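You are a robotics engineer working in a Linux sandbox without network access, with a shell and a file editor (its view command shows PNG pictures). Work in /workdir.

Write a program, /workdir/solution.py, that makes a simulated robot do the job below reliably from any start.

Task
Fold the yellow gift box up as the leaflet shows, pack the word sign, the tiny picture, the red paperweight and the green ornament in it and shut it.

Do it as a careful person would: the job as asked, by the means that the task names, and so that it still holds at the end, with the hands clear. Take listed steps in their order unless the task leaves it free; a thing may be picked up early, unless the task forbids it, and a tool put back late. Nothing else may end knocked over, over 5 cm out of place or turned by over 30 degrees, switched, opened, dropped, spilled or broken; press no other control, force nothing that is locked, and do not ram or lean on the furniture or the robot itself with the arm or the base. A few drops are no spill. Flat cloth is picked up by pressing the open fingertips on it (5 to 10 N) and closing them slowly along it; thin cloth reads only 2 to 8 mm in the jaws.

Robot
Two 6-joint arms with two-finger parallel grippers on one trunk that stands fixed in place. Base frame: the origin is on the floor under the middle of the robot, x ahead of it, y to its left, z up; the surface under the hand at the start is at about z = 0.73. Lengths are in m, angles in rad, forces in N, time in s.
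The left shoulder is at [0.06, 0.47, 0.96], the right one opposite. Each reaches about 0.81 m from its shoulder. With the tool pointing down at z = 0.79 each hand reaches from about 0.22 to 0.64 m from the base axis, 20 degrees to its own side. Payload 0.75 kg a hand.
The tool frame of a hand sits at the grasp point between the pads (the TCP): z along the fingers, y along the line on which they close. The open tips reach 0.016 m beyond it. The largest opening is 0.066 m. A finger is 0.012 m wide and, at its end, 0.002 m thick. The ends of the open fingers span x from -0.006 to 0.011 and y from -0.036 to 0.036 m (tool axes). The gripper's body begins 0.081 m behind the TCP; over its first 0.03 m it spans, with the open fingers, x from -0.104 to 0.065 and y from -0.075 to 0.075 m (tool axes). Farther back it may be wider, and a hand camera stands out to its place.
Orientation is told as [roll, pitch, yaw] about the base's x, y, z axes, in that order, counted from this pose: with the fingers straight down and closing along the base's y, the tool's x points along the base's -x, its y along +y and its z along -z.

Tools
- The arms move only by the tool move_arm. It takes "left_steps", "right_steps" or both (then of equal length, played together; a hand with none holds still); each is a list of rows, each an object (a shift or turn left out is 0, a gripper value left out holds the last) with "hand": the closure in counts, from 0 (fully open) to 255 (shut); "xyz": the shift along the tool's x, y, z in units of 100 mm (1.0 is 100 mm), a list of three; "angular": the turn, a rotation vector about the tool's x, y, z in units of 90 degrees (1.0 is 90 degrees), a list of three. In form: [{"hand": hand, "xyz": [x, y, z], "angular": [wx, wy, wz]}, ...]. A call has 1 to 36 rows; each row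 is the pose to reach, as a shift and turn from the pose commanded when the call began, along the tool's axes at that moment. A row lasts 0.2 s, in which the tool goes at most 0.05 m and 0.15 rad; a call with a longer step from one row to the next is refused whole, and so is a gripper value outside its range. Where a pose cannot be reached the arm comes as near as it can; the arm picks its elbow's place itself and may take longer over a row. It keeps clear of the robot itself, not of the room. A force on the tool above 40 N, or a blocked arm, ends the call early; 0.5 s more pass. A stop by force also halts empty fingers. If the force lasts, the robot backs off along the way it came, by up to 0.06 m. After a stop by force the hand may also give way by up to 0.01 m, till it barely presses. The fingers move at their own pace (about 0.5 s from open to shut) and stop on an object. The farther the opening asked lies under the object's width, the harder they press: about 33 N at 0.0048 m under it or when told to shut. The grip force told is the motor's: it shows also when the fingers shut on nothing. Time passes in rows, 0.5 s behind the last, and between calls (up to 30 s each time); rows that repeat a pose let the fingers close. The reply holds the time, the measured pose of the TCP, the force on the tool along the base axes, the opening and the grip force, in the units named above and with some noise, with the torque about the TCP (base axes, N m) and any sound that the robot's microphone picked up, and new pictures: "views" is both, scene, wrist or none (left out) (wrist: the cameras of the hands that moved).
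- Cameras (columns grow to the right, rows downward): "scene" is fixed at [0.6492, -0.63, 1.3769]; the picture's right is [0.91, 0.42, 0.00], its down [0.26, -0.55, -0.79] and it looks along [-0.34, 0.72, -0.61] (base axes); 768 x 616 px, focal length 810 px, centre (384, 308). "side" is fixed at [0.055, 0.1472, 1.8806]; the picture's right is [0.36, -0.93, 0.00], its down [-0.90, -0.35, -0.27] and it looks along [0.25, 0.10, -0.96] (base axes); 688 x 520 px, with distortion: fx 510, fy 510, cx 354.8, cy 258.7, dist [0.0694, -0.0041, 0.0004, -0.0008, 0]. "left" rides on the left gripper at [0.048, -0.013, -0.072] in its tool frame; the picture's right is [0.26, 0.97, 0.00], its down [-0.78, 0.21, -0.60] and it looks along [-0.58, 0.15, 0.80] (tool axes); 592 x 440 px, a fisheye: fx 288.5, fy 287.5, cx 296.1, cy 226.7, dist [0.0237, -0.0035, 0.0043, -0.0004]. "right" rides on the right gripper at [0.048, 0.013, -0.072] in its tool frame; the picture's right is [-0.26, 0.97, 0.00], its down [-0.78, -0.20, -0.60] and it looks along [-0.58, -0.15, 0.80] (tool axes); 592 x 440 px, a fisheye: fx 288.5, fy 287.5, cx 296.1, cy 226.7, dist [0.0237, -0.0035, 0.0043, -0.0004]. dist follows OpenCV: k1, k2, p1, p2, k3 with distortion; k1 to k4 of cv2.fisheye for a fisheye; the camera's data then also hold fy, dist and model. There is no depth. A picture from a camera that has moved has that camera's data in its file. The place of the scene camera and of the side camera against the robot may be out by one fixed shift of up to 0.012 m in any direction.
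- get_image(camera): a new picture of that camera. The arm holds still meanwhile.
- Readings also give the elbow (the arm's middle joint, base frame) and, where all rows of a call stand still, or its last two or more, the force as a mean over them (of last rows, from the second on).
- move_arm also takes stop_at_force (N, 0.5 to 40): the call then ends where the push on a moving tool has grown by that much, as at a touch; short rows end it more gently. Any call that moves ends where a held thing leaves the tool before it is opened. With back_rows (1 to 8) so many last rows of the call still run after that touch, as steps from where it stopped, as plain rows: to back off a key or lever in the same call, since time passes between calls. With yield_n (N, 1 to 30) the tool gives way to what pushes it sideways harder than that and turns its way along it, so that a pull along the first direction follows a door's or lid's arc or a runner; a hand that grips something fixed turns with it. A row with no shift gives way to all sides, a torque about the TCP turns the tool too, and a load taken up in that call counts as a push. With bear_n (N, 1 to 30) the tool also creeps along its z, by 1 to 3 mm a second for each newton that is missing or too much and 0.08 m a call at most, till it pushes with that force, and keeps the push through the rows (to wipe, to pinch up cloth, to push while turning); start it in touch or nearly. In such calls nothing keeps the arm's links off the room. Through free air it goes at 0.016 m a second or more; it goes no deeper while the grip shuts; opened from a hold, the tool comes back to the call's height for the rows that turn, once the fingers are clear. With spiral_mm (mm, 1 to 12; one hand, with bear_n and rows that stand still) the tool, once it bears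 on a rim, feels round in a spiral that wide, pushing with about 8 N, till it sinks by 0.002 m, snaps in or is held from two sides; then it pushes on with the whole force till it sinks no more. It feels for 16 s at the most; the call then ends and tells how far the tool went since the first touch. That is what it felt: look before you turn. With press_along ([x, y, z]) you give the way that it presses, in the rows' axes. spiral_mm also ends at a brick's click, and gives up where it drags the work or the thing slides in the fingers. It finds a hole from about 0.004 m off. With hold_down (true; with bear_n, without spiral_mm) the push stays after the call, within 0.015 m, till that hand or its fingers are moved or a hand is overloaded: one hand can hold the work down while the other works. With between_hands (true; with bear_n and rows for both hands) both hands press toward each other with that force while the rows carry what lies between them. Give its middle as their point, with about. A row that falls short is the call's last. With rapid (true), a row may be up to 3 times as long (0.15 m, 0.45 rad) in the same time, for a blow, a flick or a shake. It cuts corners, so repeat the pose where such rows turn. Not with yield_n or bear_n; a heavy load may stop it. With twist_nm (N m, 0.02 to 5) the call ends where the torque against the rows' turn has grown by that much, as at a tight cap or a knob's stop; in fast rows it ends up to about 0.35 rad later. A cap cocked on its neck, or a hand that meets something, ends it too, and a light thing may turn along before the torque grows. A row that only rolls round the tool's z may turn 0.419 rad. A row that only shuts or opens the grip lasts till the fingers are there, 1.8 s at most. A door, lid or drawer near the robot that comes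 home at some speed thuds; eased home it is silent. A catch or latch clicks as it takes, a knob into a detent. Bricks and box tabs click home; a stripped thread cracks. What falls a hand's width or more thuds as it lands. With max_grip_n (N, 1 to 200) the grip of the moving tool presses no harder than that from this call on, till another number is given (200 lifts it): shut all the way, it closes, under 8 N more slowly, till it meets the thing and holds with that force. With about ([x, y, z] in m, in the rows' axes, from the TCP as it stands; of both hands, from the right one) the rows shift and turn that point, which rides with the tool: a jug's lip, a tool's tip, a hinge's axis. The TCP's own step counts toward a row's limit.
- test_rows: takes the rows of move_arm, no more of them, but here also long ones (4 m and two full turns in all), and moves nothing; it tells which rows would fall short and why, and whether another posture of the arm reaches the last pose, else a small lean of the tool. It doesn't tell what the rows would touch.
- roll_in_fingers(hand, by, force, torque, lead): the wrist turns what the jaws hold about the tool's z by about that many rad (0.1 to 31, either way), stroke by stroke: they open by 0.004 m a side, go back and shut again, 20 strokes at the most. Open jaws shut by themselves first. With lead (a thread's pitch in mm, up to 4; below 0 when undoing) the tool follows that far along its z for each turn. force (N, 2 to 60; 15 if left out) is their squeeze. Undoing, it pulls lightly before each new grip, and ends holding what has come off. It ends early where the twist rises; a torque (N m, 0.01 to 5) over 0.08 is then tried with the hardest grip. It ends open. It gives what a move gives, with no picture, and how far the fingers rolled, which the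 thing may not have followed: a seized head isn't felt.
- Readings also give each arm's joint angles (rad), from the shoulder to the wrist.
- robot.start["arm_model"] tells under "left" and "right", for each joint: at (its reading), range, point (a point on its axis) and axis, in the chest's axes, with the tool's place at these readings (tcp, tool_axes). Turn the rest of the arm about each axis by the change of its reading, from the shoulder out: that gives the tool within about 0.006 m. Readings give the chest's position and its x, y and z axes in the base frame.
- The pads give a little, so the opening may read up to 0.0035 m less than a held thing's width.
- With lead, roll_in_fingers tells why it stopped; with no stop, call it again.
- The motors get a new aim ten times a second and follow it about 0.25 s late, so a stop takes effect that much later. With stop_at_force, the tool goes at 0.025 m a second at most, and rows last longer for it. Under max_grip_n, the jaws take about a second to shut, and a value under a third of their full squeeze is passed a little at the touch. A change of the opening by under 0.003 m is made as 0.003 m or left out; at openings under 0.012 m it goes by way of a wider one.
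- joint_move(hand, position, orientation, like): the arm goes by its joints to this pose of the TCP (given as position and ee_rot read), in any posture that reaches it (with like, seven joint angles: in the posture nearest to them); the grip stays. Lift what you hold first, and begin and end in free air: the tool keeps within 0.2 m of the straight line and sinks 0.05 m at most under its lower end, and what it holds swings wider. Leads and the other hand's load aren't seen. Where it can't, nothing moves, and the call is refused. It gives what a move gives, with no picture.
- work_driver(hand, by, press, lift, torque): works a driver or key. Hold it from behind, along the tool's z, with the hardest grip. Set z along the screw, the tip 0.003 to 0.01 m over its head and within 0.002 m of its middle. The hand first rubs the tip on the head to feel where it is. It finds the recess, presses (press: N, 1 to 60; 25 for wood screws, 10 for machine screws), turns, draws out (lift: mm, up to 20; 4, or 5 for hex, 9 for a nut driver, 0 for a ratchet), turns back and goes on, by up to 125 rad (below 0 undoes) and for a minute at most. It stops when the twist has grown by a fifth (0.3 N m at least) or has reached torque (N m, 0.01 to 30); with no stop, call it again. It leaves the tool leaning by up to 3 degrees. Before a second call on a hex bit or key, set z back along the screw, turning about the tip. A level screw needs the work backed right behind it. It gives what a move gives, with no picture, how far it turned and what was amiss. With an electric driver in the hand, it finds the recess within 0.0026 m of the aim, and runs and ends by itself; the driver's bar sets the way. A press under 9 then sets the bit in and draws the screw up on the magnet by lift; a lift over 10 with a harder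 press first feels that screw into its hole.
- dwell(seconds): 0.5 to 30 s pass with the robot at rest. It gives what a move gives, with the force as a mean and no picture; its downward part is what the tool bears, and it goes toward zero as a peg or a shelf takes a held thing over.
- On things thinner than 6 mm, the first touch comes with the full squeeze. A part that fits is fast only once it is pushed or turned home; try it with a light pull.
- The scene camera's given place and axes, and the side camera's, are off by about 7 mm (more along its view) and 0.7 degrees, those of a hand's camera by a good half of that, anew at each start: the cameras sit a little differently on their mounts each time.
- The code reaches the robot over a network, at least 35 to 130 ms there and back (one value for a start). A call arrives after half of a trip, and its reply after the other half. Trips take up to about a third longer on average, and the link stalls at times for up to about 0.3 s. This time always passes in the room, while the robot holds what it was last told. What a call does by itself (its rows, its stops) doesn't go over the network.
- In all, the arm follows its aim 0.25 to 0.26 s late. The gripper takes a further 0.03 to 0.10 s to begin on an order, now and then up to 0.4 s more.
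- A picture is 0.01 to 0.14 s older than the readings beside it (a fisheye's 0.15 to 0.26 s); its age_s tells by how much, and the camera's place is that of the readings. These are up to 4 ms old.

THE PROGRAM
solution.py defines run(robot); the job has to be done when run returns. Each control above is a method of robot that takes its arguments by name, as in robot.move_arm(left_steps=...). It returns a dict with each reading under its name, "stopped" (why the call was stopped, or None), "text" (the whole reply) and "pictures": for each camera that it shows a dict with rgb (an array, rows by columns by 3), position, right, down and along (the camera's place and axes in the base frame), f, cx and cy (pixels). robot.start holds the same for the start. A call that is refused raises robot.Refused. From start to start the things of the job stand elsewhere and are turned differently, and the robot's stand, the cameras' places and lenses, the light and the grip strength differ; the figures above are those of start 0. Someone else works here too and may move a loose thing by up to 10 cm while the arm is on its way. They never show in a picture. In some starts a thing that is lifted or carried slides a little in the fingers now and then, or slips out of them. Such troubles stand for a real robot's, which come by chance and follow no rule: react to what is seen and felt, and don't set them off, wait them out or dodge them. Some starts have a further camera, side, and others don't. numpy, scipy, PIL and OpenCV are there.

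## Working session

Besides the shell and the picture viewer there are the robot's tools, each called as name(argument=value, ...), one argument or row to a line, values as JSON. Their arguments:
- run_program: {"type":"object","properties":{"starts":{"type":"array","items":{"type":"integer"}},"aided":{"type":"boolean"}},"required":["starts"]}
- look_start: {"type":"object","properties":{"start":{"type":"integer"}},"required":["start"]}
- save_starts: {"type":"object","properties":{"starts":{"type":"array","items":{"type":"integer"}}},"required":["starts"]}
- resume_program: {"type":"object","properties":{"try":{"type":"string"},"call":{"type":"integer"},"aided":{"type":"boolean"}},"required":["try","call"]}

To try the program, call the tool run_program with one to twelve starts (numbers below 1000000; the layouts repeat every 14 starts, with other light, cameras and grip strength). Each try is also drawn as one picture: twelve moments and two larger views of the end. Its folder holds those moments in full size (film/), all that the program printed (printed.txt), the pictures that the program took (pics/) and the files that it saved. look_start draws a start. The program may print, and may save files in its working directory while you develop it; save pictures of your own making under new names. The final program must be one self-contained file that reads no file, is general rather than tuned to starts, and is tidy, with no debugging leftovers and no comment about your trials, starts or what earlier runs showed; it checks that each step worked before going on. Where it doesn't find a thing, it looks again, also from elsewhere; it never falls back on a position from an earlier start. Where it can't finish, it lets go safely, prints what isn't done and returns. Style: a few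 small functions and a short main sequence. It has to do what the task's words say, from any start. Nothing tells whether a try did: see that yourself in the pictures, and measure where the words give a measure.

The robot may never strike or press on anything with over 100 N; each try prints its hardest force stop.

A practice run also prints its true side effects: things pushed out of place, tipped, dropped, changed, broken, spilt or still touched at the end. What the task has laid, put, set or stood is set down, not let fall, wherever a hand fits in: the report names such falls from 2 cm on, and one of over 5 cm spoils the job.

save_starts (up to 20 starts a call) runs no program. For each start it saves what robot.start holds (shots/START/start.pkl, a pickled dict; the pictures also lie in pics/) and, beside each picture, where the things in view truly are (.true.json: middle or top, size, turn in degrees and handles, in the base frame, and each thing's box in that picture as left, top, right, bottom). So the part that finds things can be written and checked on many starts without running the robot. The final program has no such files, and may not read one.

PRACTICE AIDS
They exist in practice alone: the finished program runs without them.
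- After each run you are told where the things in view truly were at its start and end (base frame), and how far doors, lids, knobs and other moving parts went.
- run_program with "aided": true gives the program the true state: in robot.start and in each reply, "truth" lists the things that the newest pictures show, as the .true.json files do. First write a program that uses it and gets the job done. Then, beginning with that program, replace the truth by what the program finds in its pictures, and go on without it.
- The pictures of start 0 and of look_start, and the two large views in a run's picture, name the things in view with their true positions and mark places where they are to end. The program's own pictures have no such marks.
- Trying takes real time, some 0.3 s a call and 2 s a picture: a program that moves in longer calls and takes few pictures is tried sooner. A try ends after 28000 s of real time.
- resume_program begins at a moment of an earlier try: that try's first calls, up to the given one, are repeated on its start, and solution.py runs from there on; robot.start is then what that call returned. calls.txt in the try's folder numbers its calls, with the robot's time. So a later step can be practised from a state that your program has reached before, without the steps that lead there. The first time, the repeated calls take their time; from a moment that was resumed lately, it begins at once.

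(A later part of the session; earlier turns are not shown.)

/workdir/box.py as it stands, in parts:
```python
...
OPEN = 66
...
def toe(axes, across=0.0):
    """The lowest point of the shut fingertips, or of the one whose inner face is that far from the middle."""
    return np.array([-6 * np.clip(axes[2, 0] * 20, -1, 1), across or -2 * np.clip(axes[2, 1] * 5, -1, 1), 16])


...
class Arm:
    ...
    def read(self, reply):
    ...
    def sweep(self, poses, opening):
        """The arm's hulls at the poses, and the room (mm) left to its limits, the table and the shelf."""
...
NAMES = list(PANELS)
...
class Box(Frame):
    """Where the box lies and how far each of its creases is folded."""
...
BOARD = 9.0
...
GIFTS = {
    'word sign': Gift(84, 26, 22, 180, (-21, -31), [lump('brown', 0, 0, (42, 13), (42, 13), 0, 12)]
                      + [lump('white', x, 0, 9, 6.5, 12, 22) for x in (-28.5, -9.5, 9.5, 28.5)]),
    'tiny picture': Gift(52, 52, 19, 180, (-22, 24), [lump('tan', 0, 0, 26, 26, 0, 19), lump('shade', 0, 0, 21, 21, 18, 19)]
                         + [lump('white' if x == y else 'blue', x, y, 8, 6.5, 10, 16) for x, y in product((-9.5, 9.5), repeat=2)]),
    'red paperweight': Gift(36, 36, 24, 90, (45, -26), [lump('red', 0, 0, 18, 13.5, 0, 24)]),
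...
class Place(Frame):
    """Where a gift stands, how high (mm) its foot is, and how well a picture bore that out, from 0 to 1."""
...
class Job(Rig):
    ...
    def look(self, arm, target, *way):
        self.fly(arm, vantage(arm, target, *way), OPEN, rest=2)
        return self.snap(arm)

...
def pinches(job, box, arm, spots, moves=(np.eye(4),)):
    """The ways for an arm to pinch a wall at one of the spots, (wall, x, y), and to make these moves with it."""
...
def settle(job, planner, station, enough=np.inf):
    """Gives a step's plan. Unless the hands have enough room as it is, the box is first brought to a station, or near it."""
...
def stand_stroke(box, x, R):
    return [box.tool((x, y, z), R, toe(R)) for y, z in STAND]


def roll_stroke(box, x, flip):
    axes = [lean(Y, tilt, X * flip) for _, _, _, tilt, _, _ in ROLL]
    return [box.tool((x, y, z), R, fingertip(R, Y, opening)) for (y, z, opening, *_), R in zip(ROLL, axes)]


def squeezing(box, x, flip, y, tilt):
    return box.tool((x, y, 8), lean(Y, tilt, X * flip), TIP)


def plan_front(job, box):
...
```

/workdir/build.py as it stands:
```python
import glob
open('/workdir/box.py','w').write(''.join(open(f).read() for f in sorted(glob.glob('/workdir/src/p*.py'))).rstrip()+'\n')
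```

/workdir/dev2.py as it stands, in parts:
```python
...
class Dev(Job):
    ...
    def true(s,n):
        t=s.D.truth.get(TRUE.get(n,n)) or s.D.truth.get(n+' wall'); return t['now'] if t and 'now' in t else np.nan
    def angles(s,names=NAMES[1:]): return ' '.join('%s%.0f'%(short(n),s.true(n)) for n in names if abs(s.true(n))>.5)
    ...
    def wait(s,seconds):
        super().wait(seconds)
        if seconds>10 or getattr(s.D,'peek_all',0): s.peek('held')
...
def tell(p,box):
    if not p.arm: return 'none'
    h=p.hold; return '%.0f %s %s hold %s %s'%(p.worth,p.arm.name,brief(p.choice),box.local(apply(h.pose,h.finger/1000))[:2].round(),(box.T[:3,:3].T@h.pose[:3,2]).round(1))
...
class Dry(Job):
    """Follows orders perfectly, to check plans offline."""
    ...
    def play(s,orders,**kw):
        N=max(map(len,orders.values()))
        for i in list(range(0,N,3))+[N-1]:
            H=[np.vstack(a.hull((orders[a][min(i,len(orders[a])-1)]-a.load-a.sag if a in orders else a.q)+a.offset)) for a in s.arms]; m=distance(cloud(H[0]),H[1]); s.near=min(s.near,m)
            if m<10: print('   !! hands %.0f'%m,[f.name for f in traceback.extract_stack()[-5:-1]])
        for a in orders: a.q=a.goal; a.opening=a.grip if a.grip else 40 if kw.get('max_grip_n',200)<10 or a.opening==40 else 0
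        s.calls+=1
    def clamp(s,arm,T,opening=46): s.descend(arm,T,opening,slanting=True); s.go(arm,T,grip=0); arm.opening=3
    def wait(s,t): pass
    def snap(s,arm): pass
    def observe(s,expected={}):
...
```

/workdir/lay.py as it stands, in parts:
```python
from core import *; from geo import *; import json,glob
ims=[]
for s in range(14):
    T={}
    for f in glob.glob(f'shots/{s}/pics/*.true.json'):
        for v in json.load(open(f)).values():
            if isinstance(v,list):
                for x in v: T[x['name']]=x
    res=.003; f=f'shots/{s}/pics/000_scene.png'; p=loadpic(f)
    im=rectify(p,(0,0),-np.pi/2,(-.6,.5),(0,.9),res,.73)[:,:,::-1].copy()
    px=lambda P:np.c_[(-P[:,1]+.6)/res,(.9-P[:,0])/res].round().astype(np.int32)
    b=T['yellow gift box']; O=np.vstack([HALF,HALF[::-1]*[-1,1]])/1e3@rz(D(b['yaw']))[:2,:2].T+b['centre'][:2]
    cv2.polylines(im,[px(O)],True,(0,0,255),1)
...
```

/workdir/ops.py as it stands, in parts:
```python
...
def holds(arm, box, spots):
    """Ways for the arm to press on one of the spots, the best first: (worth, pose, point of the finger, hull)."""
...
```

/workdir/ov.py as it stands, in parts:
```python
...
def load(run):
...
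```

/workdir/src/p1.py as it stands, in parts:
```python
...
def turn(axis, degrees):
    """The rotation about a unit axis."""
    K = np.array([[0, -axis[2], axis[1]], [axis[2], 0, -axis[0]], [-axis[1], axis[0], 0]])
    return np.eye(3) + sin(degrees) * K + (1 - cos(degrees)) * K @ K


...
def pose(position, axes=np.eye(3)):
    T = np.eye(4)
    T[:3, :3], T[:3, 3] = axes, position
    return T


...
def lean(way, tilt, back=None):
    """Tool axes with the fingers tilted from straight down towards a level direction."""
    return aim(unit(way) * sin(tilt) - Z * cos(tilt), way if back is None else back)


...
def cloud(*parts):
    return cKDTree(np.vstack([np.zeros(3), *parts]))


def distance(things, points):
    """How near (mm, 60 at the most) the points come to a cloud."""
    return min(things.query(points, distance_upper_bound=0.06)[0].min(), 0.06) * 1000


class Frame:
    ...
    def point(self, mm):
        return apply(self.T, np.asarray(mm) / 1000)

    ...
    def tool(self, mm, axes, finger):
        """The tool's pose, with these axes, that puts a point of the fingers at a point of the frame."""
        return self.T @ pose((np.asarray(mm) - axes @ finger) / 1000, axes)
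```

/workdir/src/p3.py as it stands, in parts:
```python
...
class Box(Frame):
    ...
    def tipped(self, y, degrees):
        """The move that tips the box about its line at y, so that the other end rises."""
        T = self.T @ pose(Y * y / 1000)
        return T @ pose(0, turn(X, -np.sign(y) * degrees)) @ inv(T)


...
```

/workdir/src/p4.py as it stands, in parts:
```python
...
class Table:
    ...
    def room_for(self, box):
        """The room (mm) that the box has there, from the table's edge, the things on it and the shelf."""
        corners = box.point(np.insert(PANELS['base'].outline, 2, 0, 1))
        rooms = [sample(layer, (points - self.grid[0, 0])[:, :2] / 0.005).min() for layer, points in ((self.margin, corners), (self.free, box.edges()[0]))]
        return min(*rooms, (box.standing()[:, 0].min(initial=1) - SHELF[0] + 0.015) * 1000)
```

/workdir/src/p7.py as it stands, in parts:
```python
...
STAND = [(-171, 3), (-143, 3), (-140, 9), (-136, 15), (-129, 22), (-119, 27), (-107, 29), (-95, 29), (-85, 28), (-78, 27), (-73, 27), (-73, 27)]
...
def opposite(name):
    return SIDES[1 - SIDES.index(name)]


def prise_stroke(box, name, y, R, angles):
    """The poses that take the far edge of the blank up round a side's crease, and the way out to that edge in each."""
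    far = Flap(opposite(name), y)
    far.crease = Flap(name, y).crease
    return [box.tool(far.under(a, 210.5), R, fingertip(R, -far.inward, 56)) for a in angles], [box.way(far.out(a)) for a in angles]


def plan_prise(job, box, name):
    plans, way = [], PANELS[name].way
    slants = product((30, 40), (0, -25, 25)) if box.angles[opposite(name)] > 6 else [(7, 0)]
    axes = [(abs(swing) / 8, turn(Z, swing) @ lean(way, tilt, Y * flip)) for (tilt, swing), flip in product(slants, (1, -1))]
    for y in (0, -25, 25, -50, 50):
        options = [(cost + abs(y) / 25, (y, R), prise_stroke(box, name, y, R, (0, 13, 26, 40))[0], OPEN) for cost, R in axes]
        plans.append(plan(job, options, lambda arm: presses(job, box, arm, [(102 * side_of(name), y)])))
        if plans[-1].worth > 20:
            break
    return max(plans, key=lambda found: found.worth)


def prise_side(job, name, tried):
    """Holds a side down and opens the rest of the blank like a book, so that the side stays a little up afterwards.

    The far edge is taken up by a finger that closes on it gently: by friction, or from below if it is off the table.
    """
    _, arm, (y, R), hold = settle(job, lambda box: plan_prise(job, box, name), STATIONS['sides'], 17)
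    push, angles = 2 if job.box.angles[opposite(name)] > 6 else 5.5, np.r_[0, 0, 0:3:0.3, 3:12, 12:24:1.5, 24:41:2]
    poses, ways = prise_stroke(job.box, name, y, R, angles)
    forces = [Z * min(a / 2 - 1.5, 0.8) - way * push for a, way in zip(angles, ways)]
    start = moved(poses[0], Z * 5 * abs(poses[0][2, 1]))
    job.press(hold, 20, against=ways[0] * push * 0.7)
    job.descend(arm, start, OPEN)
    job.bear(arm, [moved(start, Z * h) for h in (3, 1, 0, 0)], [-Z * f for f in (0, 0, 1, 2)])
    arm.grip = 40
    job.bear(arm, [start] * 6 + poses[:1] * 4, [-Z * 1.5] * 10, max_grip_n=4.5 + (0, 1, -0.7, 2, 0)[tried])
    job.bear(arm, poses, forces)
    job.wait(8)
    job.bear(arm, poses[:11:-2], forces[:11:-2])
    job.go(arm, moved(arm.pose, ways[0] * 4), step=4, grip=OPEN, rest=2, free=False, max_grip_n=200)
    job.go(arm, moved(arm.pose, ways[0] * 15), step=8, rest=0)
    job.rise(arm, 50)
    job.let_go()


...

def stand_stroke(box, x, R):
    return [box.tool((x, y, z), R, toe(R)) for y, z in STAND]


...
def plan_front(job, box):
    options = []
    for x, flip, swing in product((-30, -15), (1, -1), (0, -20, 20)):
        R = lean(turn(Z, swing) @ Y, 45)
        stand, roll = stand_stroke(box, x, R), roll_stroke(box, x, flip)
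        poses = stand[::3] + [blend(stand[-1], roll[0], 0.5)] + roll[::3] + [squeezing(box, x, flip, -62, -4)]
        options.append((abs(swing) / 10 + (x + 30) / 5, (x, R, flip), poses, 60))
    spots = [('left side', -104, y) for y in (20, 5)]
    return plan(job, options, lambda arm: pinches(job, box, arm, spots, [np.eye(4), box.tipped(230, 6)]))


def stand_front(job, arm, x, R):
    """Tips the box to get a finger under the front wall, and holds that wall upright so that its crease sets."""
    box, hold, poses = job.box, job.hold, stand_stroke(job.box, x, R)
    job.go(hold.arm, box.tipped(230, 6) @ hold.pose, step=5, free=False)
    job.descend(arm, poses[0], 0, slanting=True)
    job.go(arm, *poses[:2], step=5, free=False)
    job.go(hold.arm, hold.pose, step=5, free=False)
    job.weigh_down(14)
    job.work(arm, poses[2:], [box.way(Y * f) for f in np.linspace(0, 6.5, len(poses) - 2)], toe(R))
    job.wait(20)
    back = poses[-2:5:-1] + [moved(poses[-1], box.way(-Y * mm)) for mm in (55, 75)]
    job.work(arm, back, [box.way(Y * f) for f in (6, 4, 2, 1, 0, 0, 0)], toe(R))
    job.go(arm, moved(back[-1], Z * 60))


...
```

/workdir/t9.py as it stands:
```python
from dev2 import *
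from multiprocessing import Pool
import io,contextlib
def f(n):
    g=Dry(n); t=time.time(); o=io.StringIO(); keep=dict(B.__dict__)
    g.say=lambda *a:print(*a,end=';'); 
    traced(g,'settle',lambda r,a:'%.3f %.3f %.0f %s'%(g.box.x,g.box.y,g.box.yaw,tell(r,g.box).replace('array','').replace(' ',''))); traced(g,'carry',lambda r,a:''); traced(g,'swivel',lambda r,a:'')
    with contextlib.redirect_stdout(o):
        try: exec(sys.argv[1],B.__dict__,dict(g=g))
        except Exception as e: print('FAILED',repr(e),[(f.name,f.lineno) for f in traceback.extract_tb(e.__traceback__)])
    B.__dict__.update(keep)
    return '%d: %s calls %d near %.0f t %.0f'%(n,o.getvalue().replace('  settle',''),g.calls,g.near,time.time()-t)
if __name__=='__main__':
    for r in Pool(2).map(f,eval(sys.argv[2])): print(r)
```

```bash
cd /workdir; python3 - <<'E'
s=open('src/p7.py').read()
s=s.replace('''    slants = product((30, 40), (0, -25, 25)) if box.angles[opposite(name)] > 6 else [(7, 0)]
    axes = [(abs(swing) / 8, turn(Z, swing) @ lean(way, tilt, Y * flip)) for (tilt, swing), flip in product(slants, (1, -1))]
    for y in (0, -25, 25, -50, 50):
        options = [(cost + abs(y) / 25, (y, R), prise_stroke(box, name, y, R, (0, 13, 26, 40))[0], OPEN) for cost, R in axes]
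''','''    slants = list(product((30, 40, 15), (0, -25, 25))) if box.angles[opposite(name)] > 6 else [(7, 0)]
    for y in (0, -25, 25, -50, 50):
        options = []
        for (tilt, swing), flip in product(slants, (1, -1)):
            R = turn(Z, swing) @ lean(way, tilt, Y * flip)
            options.append((abs(swing) / 8 + abs(y) / 25, (y, R, 2 if tilt > 20 else 5.5), prise_stroke(box, name, y, R, (0, 13, 26, 40))[0], OPEN))
''')
s=s.replace("_, arm, (y, R), hold = settle(job, lambda box: plan_prise","_, arm, (y, R, push), hold = settle(job, lambda box: plan_prise")
s=s.replace("    push, angles = 2 if job.box.angles[opposite(name)] > 6 else 5.5, np.r_","    angles = np.r_")
open('src/p7.py','w').write(s)
s=open('t9.py').read()
s=s.replace("    g.say=","""    import json,glob
    for fn in sorted(glob.glob('shots/%d/pics/*.true.json'%n)):
        J=json.load(open(fn)); J=J if isinstance(J,list) else J.get('things',J)
        for x in J:
            if x['name'] in GIFTS: TG[x['name']]=Place(x['centre'][0]+.004,x['centre'][1]+.004,x['yaw'],BOARD,1)
    def find(job,name,near): job.gifts.setdefault(name,TG[name]); job.gifts[name].score=1; job.look(job.right,near.point((0,0,20)),.15,20,0,0)
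    B.find_gift=find; B.spot_gift=lambda v,gift,p,r:p; B.track=lambda b,*a:b
    pp=B.plan_pack
    def plan_pack(job,name):
        r=pp(job,name); job.held=GIFTS[name].width; print(name.split()[1][:4],r[0].name[0],r[1][:3,2].round(1),(job.box.T[:3,:3].T@r[2][:3,:3])[:,1:].T.round(1).ravel(),end=';'); return r
    B.plan_pack=plan_pack
    g.say=""")
s=s.replace("def f(n):","TG={}\ndef f(n):")
s=s.replace("tell(r,g.box).replace('array','').replace(' ','')","(tell(r,g.box).replace('array','').replace(' ','')[:int(os.environ.get('W',3))] if r.hold else '')")
open('t9.py','w').write(s)
s=open('dev2.py').read()
s=s.replace("a.opening=a.grip if a.grip else 40 if kw.get('max_grip_n',200)<10 or a.opening==40 else 0","a.opening=a.grip or getattr(s,'held',0)")
s=s.replace("    def wait(s,t): pass\n","    def wait(s,t): s.held=0\n")
open('dev2.py','w').write(s)
E
python3 build.py; OMP_NUM_THREADS=1 python3 t9.py "fold_sides(g);print('|',end='');fold_ears(g);fold_front_wall(g);print('|',end='');fold_lid(g);print('|',end='');pack(g);shut(g)" "[0,5,9,13]"
```

```text
0:   swivel ; 0.347 0.104 -55 29l; 0.347 0.104 -55 27r; 0.347 0.104 -55 26r; 0.347 0.104 -55 24l;|  carry ; 0.360 0.140 -28 27r; 0.360 0.140 -28 27l; 0.360 0.140 -28 27l;  carry ; 0.420 0.165 -24 14r;  carry ; 0.350 0.085 -12 8ri;|  carry ; 0.328 0.130 -18 11l; 0.328 0.130 -18 15l; 0.328 0.130 -18 15l; 0.328 0.130 -18 15l; 0.328 0.130 -18 16l; 0.328 0.130 -18 15l;|  carry ; 0.315 0.080 -42 ;sign r [ 0.4  0.  -0.9] [-0.  -1.   0.1 -0.3 -0.1 -0.9];pict r [ 0.4  0.1 -0.9] [-0.  -1.  -0.2 -0.2  0.2 -1. ];pape r [-0.2  0.1 -1. ] [-0.   1.  -0.1 -0.2 -0.1 -1. ];orna r [ 0.4 -0.2 -0.9] [-0.9 -0.5  0.  -0.2  0.4 -0.9]; 0.315 0.080 -42 24l; calls 606 near 26 t 74
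5:  0.327 -0.025 -89 29l; 0.327 -0.025 -89 24r; 0.327 -0.025 -89 26l;  carry ; 0.345 0.110 -60 25r;|  carry ; 0.360 0.140 -28 27r; 0.360 0.140 -28 27l; 0.360 0.140 -28 27l;  carry ; 0.420 0.165 -24 14r;front: there is no place where both hands reach the box; trying again
|  carry ; 0.328 0.130 -18 11l; 0.328 0.130 -18 15l; 0.328 0.130 -18 15l; 0.328 0.130 -18 15l; 0.328 0.130 -18 16l; 0.328 0.130 -18 15l;|  carry ; 0.315 0.080 -42 ;sign r [ 0.1 -0.3 -0.9] [-0.  -1.   0.1 -0.3 -0.1 -0.9];pict r [-0.  -0.2 -1. ] [-0.  -1.  -0.2 -0.2  0.2 -1. ];pape r [-0.1  0.2 -1. ] [-0.   1.  -0.1 -0.2 -0.1 -1. ];orna r [-0.1 -0.5 -0.9] [-0.9 -0.5  0.  -0.2  0.4 -0.9]; 0.315 0.080 -42 24l; calls 530 near 26 t 88
9:   swivel ; 0.372 0.094 -65 29l; 0.372 0.094 -65 23r; 0.372 0.094 -65 26r; 0.372 0.094 -65 25l;|  carry ; 0.360 0.140 -28 27r; 0.360 0.140 -28 27l; 0.360 0.140 -28 27l;  carry ; 0.420 0.165 -24 14r;  carry ; 0.350 0.085 -12 8ri;|  carry ; 0.328 0.130 -18 11l; 0.328 0.130 -18 15l; 0.328 0.130 -18 15l; 0.328 0.130 -18 15l; 0.328 0.130 -18 16l; 0.328 0.130 -18 15l;|  carry ; 0.315 0.080 -42 ;sign r [ 0.6  0.1 -0.8] [-0.  -1.   0.1 -0.3 -0.1 -0.9];pict r [ 0.5  0.1 -0.9] [-0.  -1.  -0.2 -0.2  0.2 -1. ];pape r [-0.1  0.1 -1. ] [-0.   1.  -0.1 -0.2 -0.1 -1. ];orna r [ 0.4 -0.3 -0.9] [-0.9 -0.5  0.  -0.2  0.4 -0.9]; 0.315 0.080 -42 24l; calls 606 near 26 t 61
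13:  0.364 0.205 -74 27l; 0.364 0.205 -74 26r; 0.364 0.205 -74 17r;  carry ; 0.345 0.110 -60 25l;|  carry ; 0.360 0.140 -28 27r; 0.360 0.140 -28 27l; 0.360 0.140 -28 27l;  carry ; 0.420 0.165 -24 14r;front: there is no place where both hands reach the box; trying again
|  carry ; 0.328 0.130 -18 11l; 0.328 0.130 -18 15l; 0.328 0.130 -18 15l; 0.328 0.130 -18 15l; 0.328 0.130 -18 16l; 0.328 0.130 -18 15l;|  carry ; 0.315 0.080 -42 ;sign r [ 0.4 -0.1 -0.9] [-0.  -1.   0.1 -0.3 -0.1 -0.9];pict r [ 0.3  0.1 -0.9] [-0.  -1.  -0.2 -0.2  0.2 -1. ];pape r [-0.2  0.1 -1. ] [-0.   1.  -0.1 -0.2 -0.1 -1. ];orna r [ 0.3 -0.4 -0.9] [-0.9 -0.5  0.  -0.2  0.4 -0.9]; 0.315 0.080 -42 24l; calls 530 near 26 t 66
```

```bash
cd /workdir; cat > t12.py <<'E'
from dev2 import *
from multiprocessing import Pool
S={'left side':88,'right side':88}; E1={**S,**{e:88 for e in NAMES if 'ear' in e}}
def f(a):
    g=Dry(5); g.around=[]; b=Box(*a,E1); got={}
    keep=B.plan
    def spy(job,options,holds,spared=()):
        got['o']=max(g.right.sweep(p,o)[1]-c for c,_,p,o in options); got['h']=max([h.worth for h in holds(g.left)]+[-9]); return keep(job,options,holds)
    B.plan=spy; p=B.plan_front(g,b); B.plan=keep
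    return '%.0f(%.0f,%.0f)'%(p.worth,max(got['o'],-9),got['h'])
ys=(0.03,0.05,0.07,0.09,0.11)
for yaw in (-12,-24,-36):
    for x in (0.33,0.35,0.37,0.39): print(yaw,x,' '.join('%-12s'%r for r in Pool(2).map(f,[(x,y,yaw) for y in ys])),' '.join('%3.0f'%min(t.room_for(Box(x,y,yaw,E1)) for _,t in pickle.load(open('tables.pkl','rb')).values()) for y in ys))
E
OMP_NUM_THREADS=1 python3 t12.py; grep -n "fold_front" -A14 runs/071_start1/log.txt | cut -c1-220 | head -50
```

```text
-12 0.33 3(3,11)      3(3,11)      3(3,11)      3(3,11)      3(3,11)      -16 -11  -7   8  19
-12 0.35 8(18,22)     8(18,22)     8(18,22)     8(15,22)     4(3,22)      -31 -26 -23 -10   4
-12 0.37 8(21,25)     8(21,25)     8(21,25)     7(13,25)     0(-9,25)     -47 -41 -37 -28 -14
-12 0.39 8(22,25)     8(22,25)     8(20,25)     3(2,25)      0(-9,25)     -61 -56 -52 -42 -30
-24 0.33 0(-9,21)     0(-9,21)     0(-9,21)     0(-9,21)     0(-9,21)       7  15  26  35  44
-24 0.35 5(4,24)      5(4,24)      5(4,24)      5(4,24)      0(-9,24)     -15  -6   9  17  28
-24 0.37 8(16,25)     8(16,25)     8(16,25)     5(6,25)      0(-9,25)     -30 -21 -13  -3  13
-24 0.39 8(19,25)     8(19,25)     7(14,25)     0(-9,25)     0(-9,25)     -45 -36 -29 -18  -8
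-36 0.33 0(-9,24)     0(-9,24)     0(-9,24)     0(-9,24)     0(-9,24)      20  32  44  52  49
-36 0.35 0(-9,25)     0(-9,25)     0(-9,25)     0(-9,25)     0(-9,25)       4  16  29  41  54
-36 0.37 0(-9,25)     0(-9,25)     0(-9,25)     0(-9,25)     0(-9,25)     -15  -2  13  26  38
-36 0.39 0(-2,25)     0(-4,25)     0(-5,25)     0(-9,25)     0(-9,25)     -31 -18  -7  10  23
39:== fold_front inner: call 291, 1066 s, real 802
40-== carry : call 291, 1066 s, real 803
41-  seen 0.368 0.091 -26.2 (0.362 0.084 -27.0 tilt 0)  views 2 cert 0.85 call 307
42-  settle 17 right hold (array([-86.,  40.,  20.]), array([ 0.03, -0.57, -0.82]))
43-== stand_front : call 312, 1138 s, real 839
44-   held FW92 WT26 IW4 LID2 LS88 LFE111 LBE46 RS80 RFE99 RBE90 (0.369 0.088 -25.0 tilt 0) open 2.0 0.0
45-  seen 0.375 0.095 -24.5 (0.368 0.087 -26.0 tilt 0) FW 64/53 WT 0/17 LBE 83/47 views 2 cert 0.81 call 329
46-== latch_front : call 329, 1196 s, real 885
47-   >> call 351 heard: click, click
48-  seen 0.375 0.096 -25.2 (0.368 0.087 -26.0 tilt 0) FW 89/89 WT 71/80 IW 80/99 LBE 83/64 RS 81/89 views 2 cert 0.75 call 367
49:== fold_front inner: call 367, 1286 s, real 955
50-  settle 16 right hold (array([-86.,  40.,  20.]), array([ 0.03, -0.57, -0.82]))
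51-  seen 0.377 0.096 -24.7 (0.370 0.088 -26.0 tilt 1) FW 89/89 WT 71/80 IW 80/99 LBE 83/36 RS 81/89 views 2 cert 0.75 call 377
52-== latch_front : call 377, 1316 s, real 977
53-  seen 0.374 0.094 -26.6 (0.368 0.086 -27.0 tilt 0) FW 89/89 WT 74/83 IW 78/96 LBE 83/54 RS 81/89 views 2 cert 0.73 call 421
54:== fold_front inner: call 421, 1415 s, real 1056
55-  settle 16 right hold (array([-86.,  40.,  20.]), array([ 0.03, -0.57, -0.82]))
56-  seen 0.372 0.094 -27.6 (0.366 0.085 -29.0 tilt 1) FW 90/89 WT 74/83 IW 78/96 LBE 83/32 RS 81/89 views 2 cert 0.71 call 431
57-== latch_front : call 431, 1446 s, real 1078
58-  seen 0.368 0.094 -28.1 (0.361 0.086 -29.0 tilt 0) FW 88/89 WT 72/83 IW 80/96 LBE 83/48 RS 81/89 views 2 cert 0.73 call 475
59-== end: call 475, 1542 s, real 1154
```

```bash
cd /workdir; cat > t13.py <<'E'
from dev2 import *
S={'left side':88,'right side':88}; E1={**S,**{e:88 for e in NAMES if 'ear' in e}}
g=Dry(5); g.around=[]; b=Box(.365,.085,-22,E1)
H=[(y,h) for y in (5,20,30,40) for h in pinches(g,b,g.left,[('left side',-104,y)],[np.eye(4),b.tipped(230,6)])]
O=[]
for x,flip in product((-30,-15,0),(1,-1)):
    R=lean(Y,45); st,ro=stand_stroke(b,x,R),roll_stroke(b,x,flip)
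    hs,rs=g.right.sweep(st[::3],0); hr,rr=g.right.sweep(ro[::3]+[squeezing(b,x,flip,-62,-4)],60)
    print(x,flip,round(rs,1),round(rr,1))
    if rr>0: O.append((x,flip,cloud(*hs),cloud(*hr)))
for y,h in H:
    R=b.T[:3,:3].T@h.pose[:3,:3]
    if h.worth>5 and abs(R[0,2])<.1: print(y,'%.0f'%h.worth,R[:,2].round(1),R[:,0].round(1),[(x,f,round(distance(a,h.hull)),round(distance(c,h.hull))) for x,f,a,c in O])
E
OMP_NUM_THREADS=1 python3 t13.py
```

```text
-30 1 -inf 15.7Traceback (most recent call last):
  File "/workdir/t13.py", line 10, in <module>
    if rr>0: O.append((x,flip,cloud(*hs),cloud(*hr)))
                              ~~~~~^^^^^
TypeError: box.cloud() argument after * must be an iterable, not NoneType
```

```bash
cd /workdir; cat > t13.py <<'E'
from dev2 import *
S={'left side':88,'right side':88}; E1={**S,**{e:88 for e in NAMES if 'ear' in e}}
g=Dry(5); g.around=[]; b=Box(.365,.085,-22,E1)
H=[(y,h) for y in (5,20,30,40) for h in pinches(g,b,g.left,[('left side',-104,y)],[np.eye(4),b.tipped(230,6)])]
H=[(y,h) for y,h in H if h.worth>12 and abs((b.T[:3,:3].T@h.pose[:3,:3])[0,2])<.1]
for y,h in H:
    R=b.T[:3,:3].T@h.pose[:3,:3]; print(y,'%.0f'%h.worth,R[:,2].round(1),R[:,0].round(1))
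for x in (-30,-15,0):
    for flip in (1,-1):
        hr,rr=g.right.sweep(roll_stroke(b,x,flip)[::3]+[squeezing(b,x,flip,-62,-4)],60)
        if rr>0: print('roll',x,flip,round(rr),[round(distance(cloud(*hr),h.hull)) for y,h in H])
    for swing,tilt in product((0,-20,20,35),(45,35)):
        st=stand_stroke(b,x,lean(turn(Z,swing)@Y,tilt)); hs,rs=g.right.sweep(st[::3],0)
        if rs>0: print('stand',x,swing,tilt,round(rs),[round(distance(cloud(*hs),h.hull)) for y,h in H])
E
OMP_NUM_THREADS=1 python3 t13.py
```

```text
5 25 [ 0. -0. -1.] [-0.  1.  0.]
5 24 [ 0.  -0.3 -0.9] [ 0.   0.9 -0.3]
5 13 [ 0.   0.3 -0.9] [-0.   0.9  0.3]
5 23 [ 0.  -0.6 -0.8] [ 0.   0.8 -0.6]
5 25 [ 0. -0. -1.] [ 0. -1.  0.]
5 15 [ 0.   0.3 -0.9] [ 0.  -0.9 -0.3]
5 24 [ 0.  -0.3 -0.9] [-0.  -0.9  0.3]
5 23 [ 0.  -0.6 -0.8] [-0.  -0.8  0.6]
5 21 [-0.1 -0.3 -0.9] [-0.   0.9 -0.3]
5 21 [-0.1  0.3 -0.9] [0.  0.9 0.3]
5 20 [-0.1 -0.6 -0.8] [-0.1  0.8 -0.6]
5 13 [-0.1  0.6 -0.8] [0.1 0.8 0.6]
5 21 [-0.1  0.3 -0.9] [-0.  -0.9 -0.3]
5 21 [-0.1 -0.3 -0.9] [ 0.  -0.9  0.3]
5 16 [-0.1  0.6 -0.8] [-0.1 -0.8 -0.6]
5 20 [-0.1 -0.6 -0.8] [ 0.1 -0.8  0.6]
20 25 [ 0. -0. -1.] [-0.  1.  0.]
20 24 [ 0.  -0.3 -0.9] [ 0.   0.9 -0.3]
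20 19 [ 0.   0.3 -0.9] [-0.   0.9  0.3]
20 25 [ 0. -0. -1.] [ 0. -1.  0.]
20 20 [ 0.   0.3 -0.9] [ 0.  -0.9 -0.3]
20 24 [ 0.  -0.3 -0.9] [-0.  -0.9  0.3]
20 21 [-0.1 -0.3 -0.9] [-0.   0.9 -0.3]
20 21 [-0.1  0.3 -0.9] [0.  0.9 0.3]
20 16 [-0.1  0.6 -0.8] [0.1 0.8 0.6]
20 21 [-0.1  0.3 -0.9] [-0.  -0.9 -0.3]
20 21 [-0.1 -0.3 -0.9] [ 0.  -0.9  0.3]
20 17 [-0.1  0.6 -0.8] [-0.1 -0.8 -0.6]
30 25 [ 0. -0. -1.] [-0.  1.  0.]
30 22 [ 0.  -0.3 -0.9] [ 0.   0.9 -0.3]
30 23 [ 0.   0.3 -0.9] [-0.   0.9  0.3]
30 25 [ 0. -0. -1.] [ 0. -1.  0.]
30 24 [ 0.   0.3 -0.9] [ 0.  -0.9 -0.3]
30 22 [ 0.  -0.3 -0.9] [-0.  -0.9  0.3]
30 16 [-0.1 -0.3 -0.9] [-0.   0.9 -0.3]
30 21 [-0.1  0.3 -0.9] [0.  0.9 0.3]
30 19 [-0.1  0.6 -0.8] [0.1 0.8 0.6]
30 21 [-0.1  0.3 -0.9] [-0.  -0.9 -0.3]
30 16 [-0.1 -0.3 -0.9] [ 0.  -0.9  0.3]
30 20 [-0.1  0.6 -0.8] [-0.1 -0.8 -0.6]
40 25 [ 0. -0. -1.] [-0.  1.  0.]
40 24 [ 0.   0.3 -0.9] [-0.   0.9  0.3]
40 25 [ 0. -0. -1.] [ 0. -1.  0.]
40 24 [ 0.   0.3 -0.9] [ 0.  -0.9 -0.3]
40 21 [-0.1  0.3 -0.9] [0.  0.9 0.3]
40 20 [-0.1  0.6 -0.8] [0.1 0.8 0.6]
40 21 [-0.1  0.3 -0.9] [-0.  -0.9 -0.3]
40 20 [-0.1  0.6 -0.8] [-0.1 -0.8 -0.6]
roll -30 1 16 [2, 2, 1, 3, 0, 1, 2, 3, 2, 1, 5, 1, 0, 2, 0, 3, 1, 2, 1, 2, 1, 2, 3, 1, 1, 1, 3, 0, 3, 8, 1, 2, 0, 8, 2, 1, 1, 1, 3, 1, 3, 1, 2, 0, 1, 1, 0, 1]
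roll -30 -1 12 [0, 0, 0, 2, 1, 1, 1, 4, 1, 1, 3, 1, 1, 1, 0, 2, 1, 2, 1, 2, 1, 4, 2, 1, 0, 1, 2, 1, 2, 1, 1, 2, 0, 8, 2, 1, 0, 0, 1, 1, 1, 0, 4, 1, 0, 1, 1, 0]
stand -30 20 45 18 [19, 22, 3, 51, 51, 8, 60, 60, 13, 2, 45, 2, 3, 60, 2, 60, 19, 34, 4, 60, 12, 60, 27, 1, 1, 7, 60, 4, 20, 42, 6, 60, 19, 60, 36, 4, 3, 9, 60, 3, 20, 11, 60, 28, 7, 4, 18, 4]
stand -30 20 35 19 [7, 5, 1, 23, 29, 2, 54, 60, 1, 1, 19, 0, 3, 53, 2, 60, 8, 7, 1, 43, 6, 60, 7, 2, 3, 5, 60, 2, 11, 15, 1, 53, 3, 60, 8, 2, 1, 2, 60, 2, 12, 3, 60, 6, 1, 1, 3, 2]
stand -30 35 45 22 [22, 28, 3, 54, 57, 8, 60, 60, 15, 2, 43, 2, 3, 60, 2, 60, 22, 39, 7, 60, 17, 60, 25, 4, 3, 6, 60, 3, 22, 46, 9, 60, 25, 60, 34, 4, 3, 7, 60, 4, 24, 17, 60, 32, 5, 5, 16, 5]
stand -30 35 35 30 [4, 4, 1, 26, 29, 2, 55, 60, 3, 2, 15, 1, 1, 51, 1, 60, 9, 13, 5, 41, 3, 60, 5, 3, 2, 2, 58, 1, 9, 18, 3, 49, 5, 60, 8, 2, 2, 2, 60, 2, 8, 4, 58, 6, 2, 3, 3, 2]
roll -15 1 14 [2, 1, 1, 13, 1, 1, 2, 13, 1, 1, 6, 1, 1, 1, 1, 6, 2, 8, 0, 3, 1, 12, 3, 1, 1, 1, 3, 1, 2, 15, 2, 2, 1, 15, 4, 1, 0, 1, 8, 1, 2, 2, 3, 1, 1, 1, 1, 1]
roll -15 -1 14 [1, 1, 1, 9, 1, 1, 2, 9, 3, 0, 5, 0, 1, 1, 1, 7, 1, 2, 1, 1, 1, 9, 4, 1, 0, 0, 5, 1, 2, 3, 1, 1, 1, 11, 3, 1, 1, 1, 9, 1, 0, 1, 3, 1, 1, 1, 2, 1]
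stand -15 0 45 5 [20, 32, 3, 52, 48, 22, 60, 60, 11, 2, 43, 1, 5, 60, 3, 60, 31, 39, 2, 60, 23, 60, 25, 1, 2, 7, 60, 1, 31, 44, 4, 60, 25, 60, 34, 3, 3, 10, 60, 4, 31, 2, 60, 30, 2, 2, 19, 4]
stand -15 0 35 10 [3, 30, 3, 34, 32, 20, 57, 60, 6, 3, 18, 2, 3, 52, 3, 60, 14, 31, 3, 43, 22, 60, 7, 3, 3, 5, 60, 5, 23, 32, 2, 52, 23, 60, 6, 2, 3, 5, 60, 3, 30, 2, 60, 23, 3, 4, 6, 3]
stand -15 -20 35 4 [2, 31, 1, 44, 19, 8, 53, 60, 9, 1, 23, 1, 3, 51, 1, 60, 2, 35, 1, 34, 13, 60, 14, 1, 2, 4, 60, 2, 3, 39, 2, 44, 19, 60, 19, 1, 1, 3, 60, 2, 8, 2, 54, 26, 2, 1, 4, 1]
stand -15 20 45 22 [33, 34, 3, 57, 59, 21, 60, 60, 18, 3, 49, 2, 6, 60, 1, 60, 33, 42, 6, 60, 23, 60, 32, 4, 2, 8, 60, 3, 33, 49, 12, 60, 28, 60, 41, 6, 2, 14, 60, 3, 34, 22, 60, 35, 9, 5, 23, 6]
stand -15 20 35 32 [18, 19, 1, 29, 34, 11, 57, 60, 6, 2, 22, 2, 4, 56, 2, 60, 20, 20, 1, 48, 11, 60, 7, 3, 2, 2, 60, 1, 24, 24, 5, 58, 12, 60, 12, 1, 1, 2, 60, 2, 24, 7, 60, 11, 3, 2, 5, 2]
stand -15 35 45 22 [35, 38, 14, 60, 60, 21, 60, 60, 22, 4, 50, 3, 7, 60, 3, 60, 35, 47, 21, 60, 26, 60, 34, 2, 1, 8, 60, 2, 35, 54, 22, 60, 32, 60, 42, 7, 5, 16, 60, 5, 35, 26, 60, 40, 10, 3, 24, 4]
stand -15 35 35 40 [13, 14, 6, 34, 38, 9, 60, 60, 2, 3, 23, 3, 6, 56, 2, 60, 19, 19, 6, 49, 7, 60, 6, 4, 2, 1, 60, 2, 19, 26, 5, 58, 6, 60, 14, 3, 2, 2, 60, 1, 20, 8, 60, 15, 4, 2, 8, 3]
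roll 0 1 13 [3, 5, 1, 17, 3, 2, 5, 21, 2, 0, 16, 1, 1, 2, 1, 16, 2, 9, 1, 3, 2, 13, 9, 1, 1, 2, 13, 1, 4, 18, 2, 2, 3, 22, 17, 1, 1, 2, 17, 1, 3, 2, 6, 5, 1, 1, 2, 1]
roll 0 -1 13 [2, 1, 1, 15, 1, 1, 1, 20, 2, 1, 5, 1, 1, 2, 1, 12, 1, 2, 1, 2, 1, 12, 2, 0, 1, 1, 10, 1, 2, 4, 2, 1, 1, 22, 4, 1, 1, 1, 14, 1, 2, 1, 4, 2, 0, 1, 1, 0]
stand 0 0 45 11 [21, 47, 3, 60, 57, 30, 60, 60, 22, 2, 48, 1, 8, 60, 8, 60, 31, 51, 1, 60, 38, 60, 31, 2, 3, 10, 60, 8, 39, 56, 4, 60, 39, 60, 39, 2, 4, 13, 60, 9, 46, 2, 60, 43, 2, 7, 21, 9]
stand 0 0 35 13 [3, 45, 2, 48, 43, 20, 60, 60, 19, 3, 27, 4, 8, 57, 7, 60, 15, 46, 3, 53, 32, 60, 20, 3, 2, 7, 60, 9, 23, 47, 3, 60, 37, 60, 20, 3, 4, 9, 60, 7, 31, 2, 60, 38, 3, 6, 8, 8]
stand 0 -20 45 6 [3, 44, 3, 60, 34, 9, 60, 60, 24, 2, 45, 2, 5, 60, 3, 60, 11, 51, 2, 49, 18, 60, 30, 1, 2, 9, 60, 2, 18, 56, 1, 59, 27, 60, 36, 2, 1, 13, 60, 2, 25, 2, 60, 36, 3, 1, 18, 4]
stand 0 -20 35 18 [3, 37, 2, 59, 19, 7, 53, 60, 23, 2, 36, 1, 7, 53, 3, 60, 4, 48, 2, 34, 13, 60, 28, 1, 1, 7, 60, 2, 4, 53, 2, 44, 18, 60, 32, 1, 2, 11, 60, 5, 9, 3, 54, 25, 3, 3, 13, 5]
stand 0 20 45 22 [39, 47, 11, 60, 60, 36, 60, 60, 25, 3, 54, 6, 12, 60, 10, 60, 48, 53, 11, 60, 37, 60, 37, 6, 8, 11, 60, 8, 47, 59, 18, 60, 40, 60, 46, 9, 9, 19, 60, 9, 48, 27, 60, 45, 13, 8, 28, 8]
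stand 0 20 35 40 [23, 34, 6, 41, 41, 25, 60, 60, 9, 1, 26, 4, 5, 58, 5, 60, 35, 35, 5, 54, 26, 60, 9, 1, 1, 2, 60, 3, 37, 37, 6, 60, 26, 60, 17, 2, 3, 4, 60, 3, 37, 11, 60, 25, 5, 3, 7, 5]
stand 0 35 45 22 [48, 50, 29, 60, 60, 36, 60, 60, 30, 10, 58, 9, 9, 60, 8, 60, 48, 57, 34, 60, 39, 60, 43, 10, 10, 16, 60, 11, 48, 60, 36, 60, 44, 60, 50, 11, 9, 25, 60, 10, 48, 39, 60, 50, 17, 9, 32, 10]
stand 0 35 35 40 [28, 28, 20, 42, 46, 21, 60, 60, 1, 5, 30, 4, 3, 60, 3, 60, 31, 31, 20, 58, 20, 60, 15, 1, 2, 3, 60, 1, 31, 35, 19, 60, 19, 60, 21, 5, 1, 8, 60, 2, 31, 20, 60, 24, 6, 3, 8, 4]
```

```bash
cd /workdir; python3 - <<'E'
s=open('src/p7.py').read()
s=s.replace('''def stand_stroke(box, x, R):
    return [box.tool((x, y, z), R, toe(R)) for y, z in STAND]''','''def stand_stroke(box, R):
    return [box.tool((-30, y, z), R, toe(R)) for y, z in STAND]''')
s=s.replace("product((-30, -15), (1, -1), (0, -20, 20)):","product((-15, 0, 12), (1, -1), (20, 35, 0)):")
s=s.replace("stand_stroke(box, x, R), roll","stand_stroke(box, R), roll").replace("abs(swing) / 10 + (x + 30) / 5,","abs(swing - 20) / 10 + (x + 15) / 8,")
s=s.replace("spots = [('left side', -104, y) for y in (20, 5)]","spots = [('left side', -110, y) for y in (20, 30, 10)]")
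s=s.replace("def stand_front(job, arm, x, R):","def stand_front(job, arm, R):").replace("stand_stroke(job.box, x, R)","stand_stroke(job.box, R)").replace("stand_front(job, arm, x, R)","stand_front(job, arm, R)")
open('src/p7.py','w').write(s)
E
python3 build.py; sed -i 's/for yaw in (-12,-24,-36)/for yaw in (-16,-22,-28)/; s/(0.33,0.35,0.37,0.39)/(0.345,0.36,0.375)/; s/ys=(0.03,0.05,0.07,0.09,0.11)/ys=(0.06,0.075,0.09,0.105)/' t12.py; OMP_NUM_THREADS=1 python3 t12.py
```

```text
-16 0.345 21(18,22)    21(18,22)    19(15,22)    8(6,22)      -13  -8   3  13
-16 0.36 23(21,25)    20(21,25)    11(13,25)    0(-9,25)     -25 -21 -11  -5
-16 0.375 23(21,25)    17(19,25)    7(6,25)      0(-9,25)     -36 -32 -23 -15
-22 0.345 13(10,24)    13(10,24)    13(10,24)    6(3,24)        4  10  17  25
-22 0.36 20(19,25)    20(19,25)    12(12,25)    0(-9,25)     -12  -7   3  14
-22 0.375 21(21,25)    18(18,25)    7(5,25)      0(-9,25)     -25 -20 -11  -2
-28 0.345 0(-9,24)     0(-9,24)     0(-9,24)     0(-9,24)      14  24  31  39
-28 0.36 7(6,25)      7(6,25)      7(6,25)      0(-9,25)       3  11  18  26
-28 0.375 20(19,25)    17(15,25)    5(3,25)      0(-9,25)     -13  -6   6  15
```

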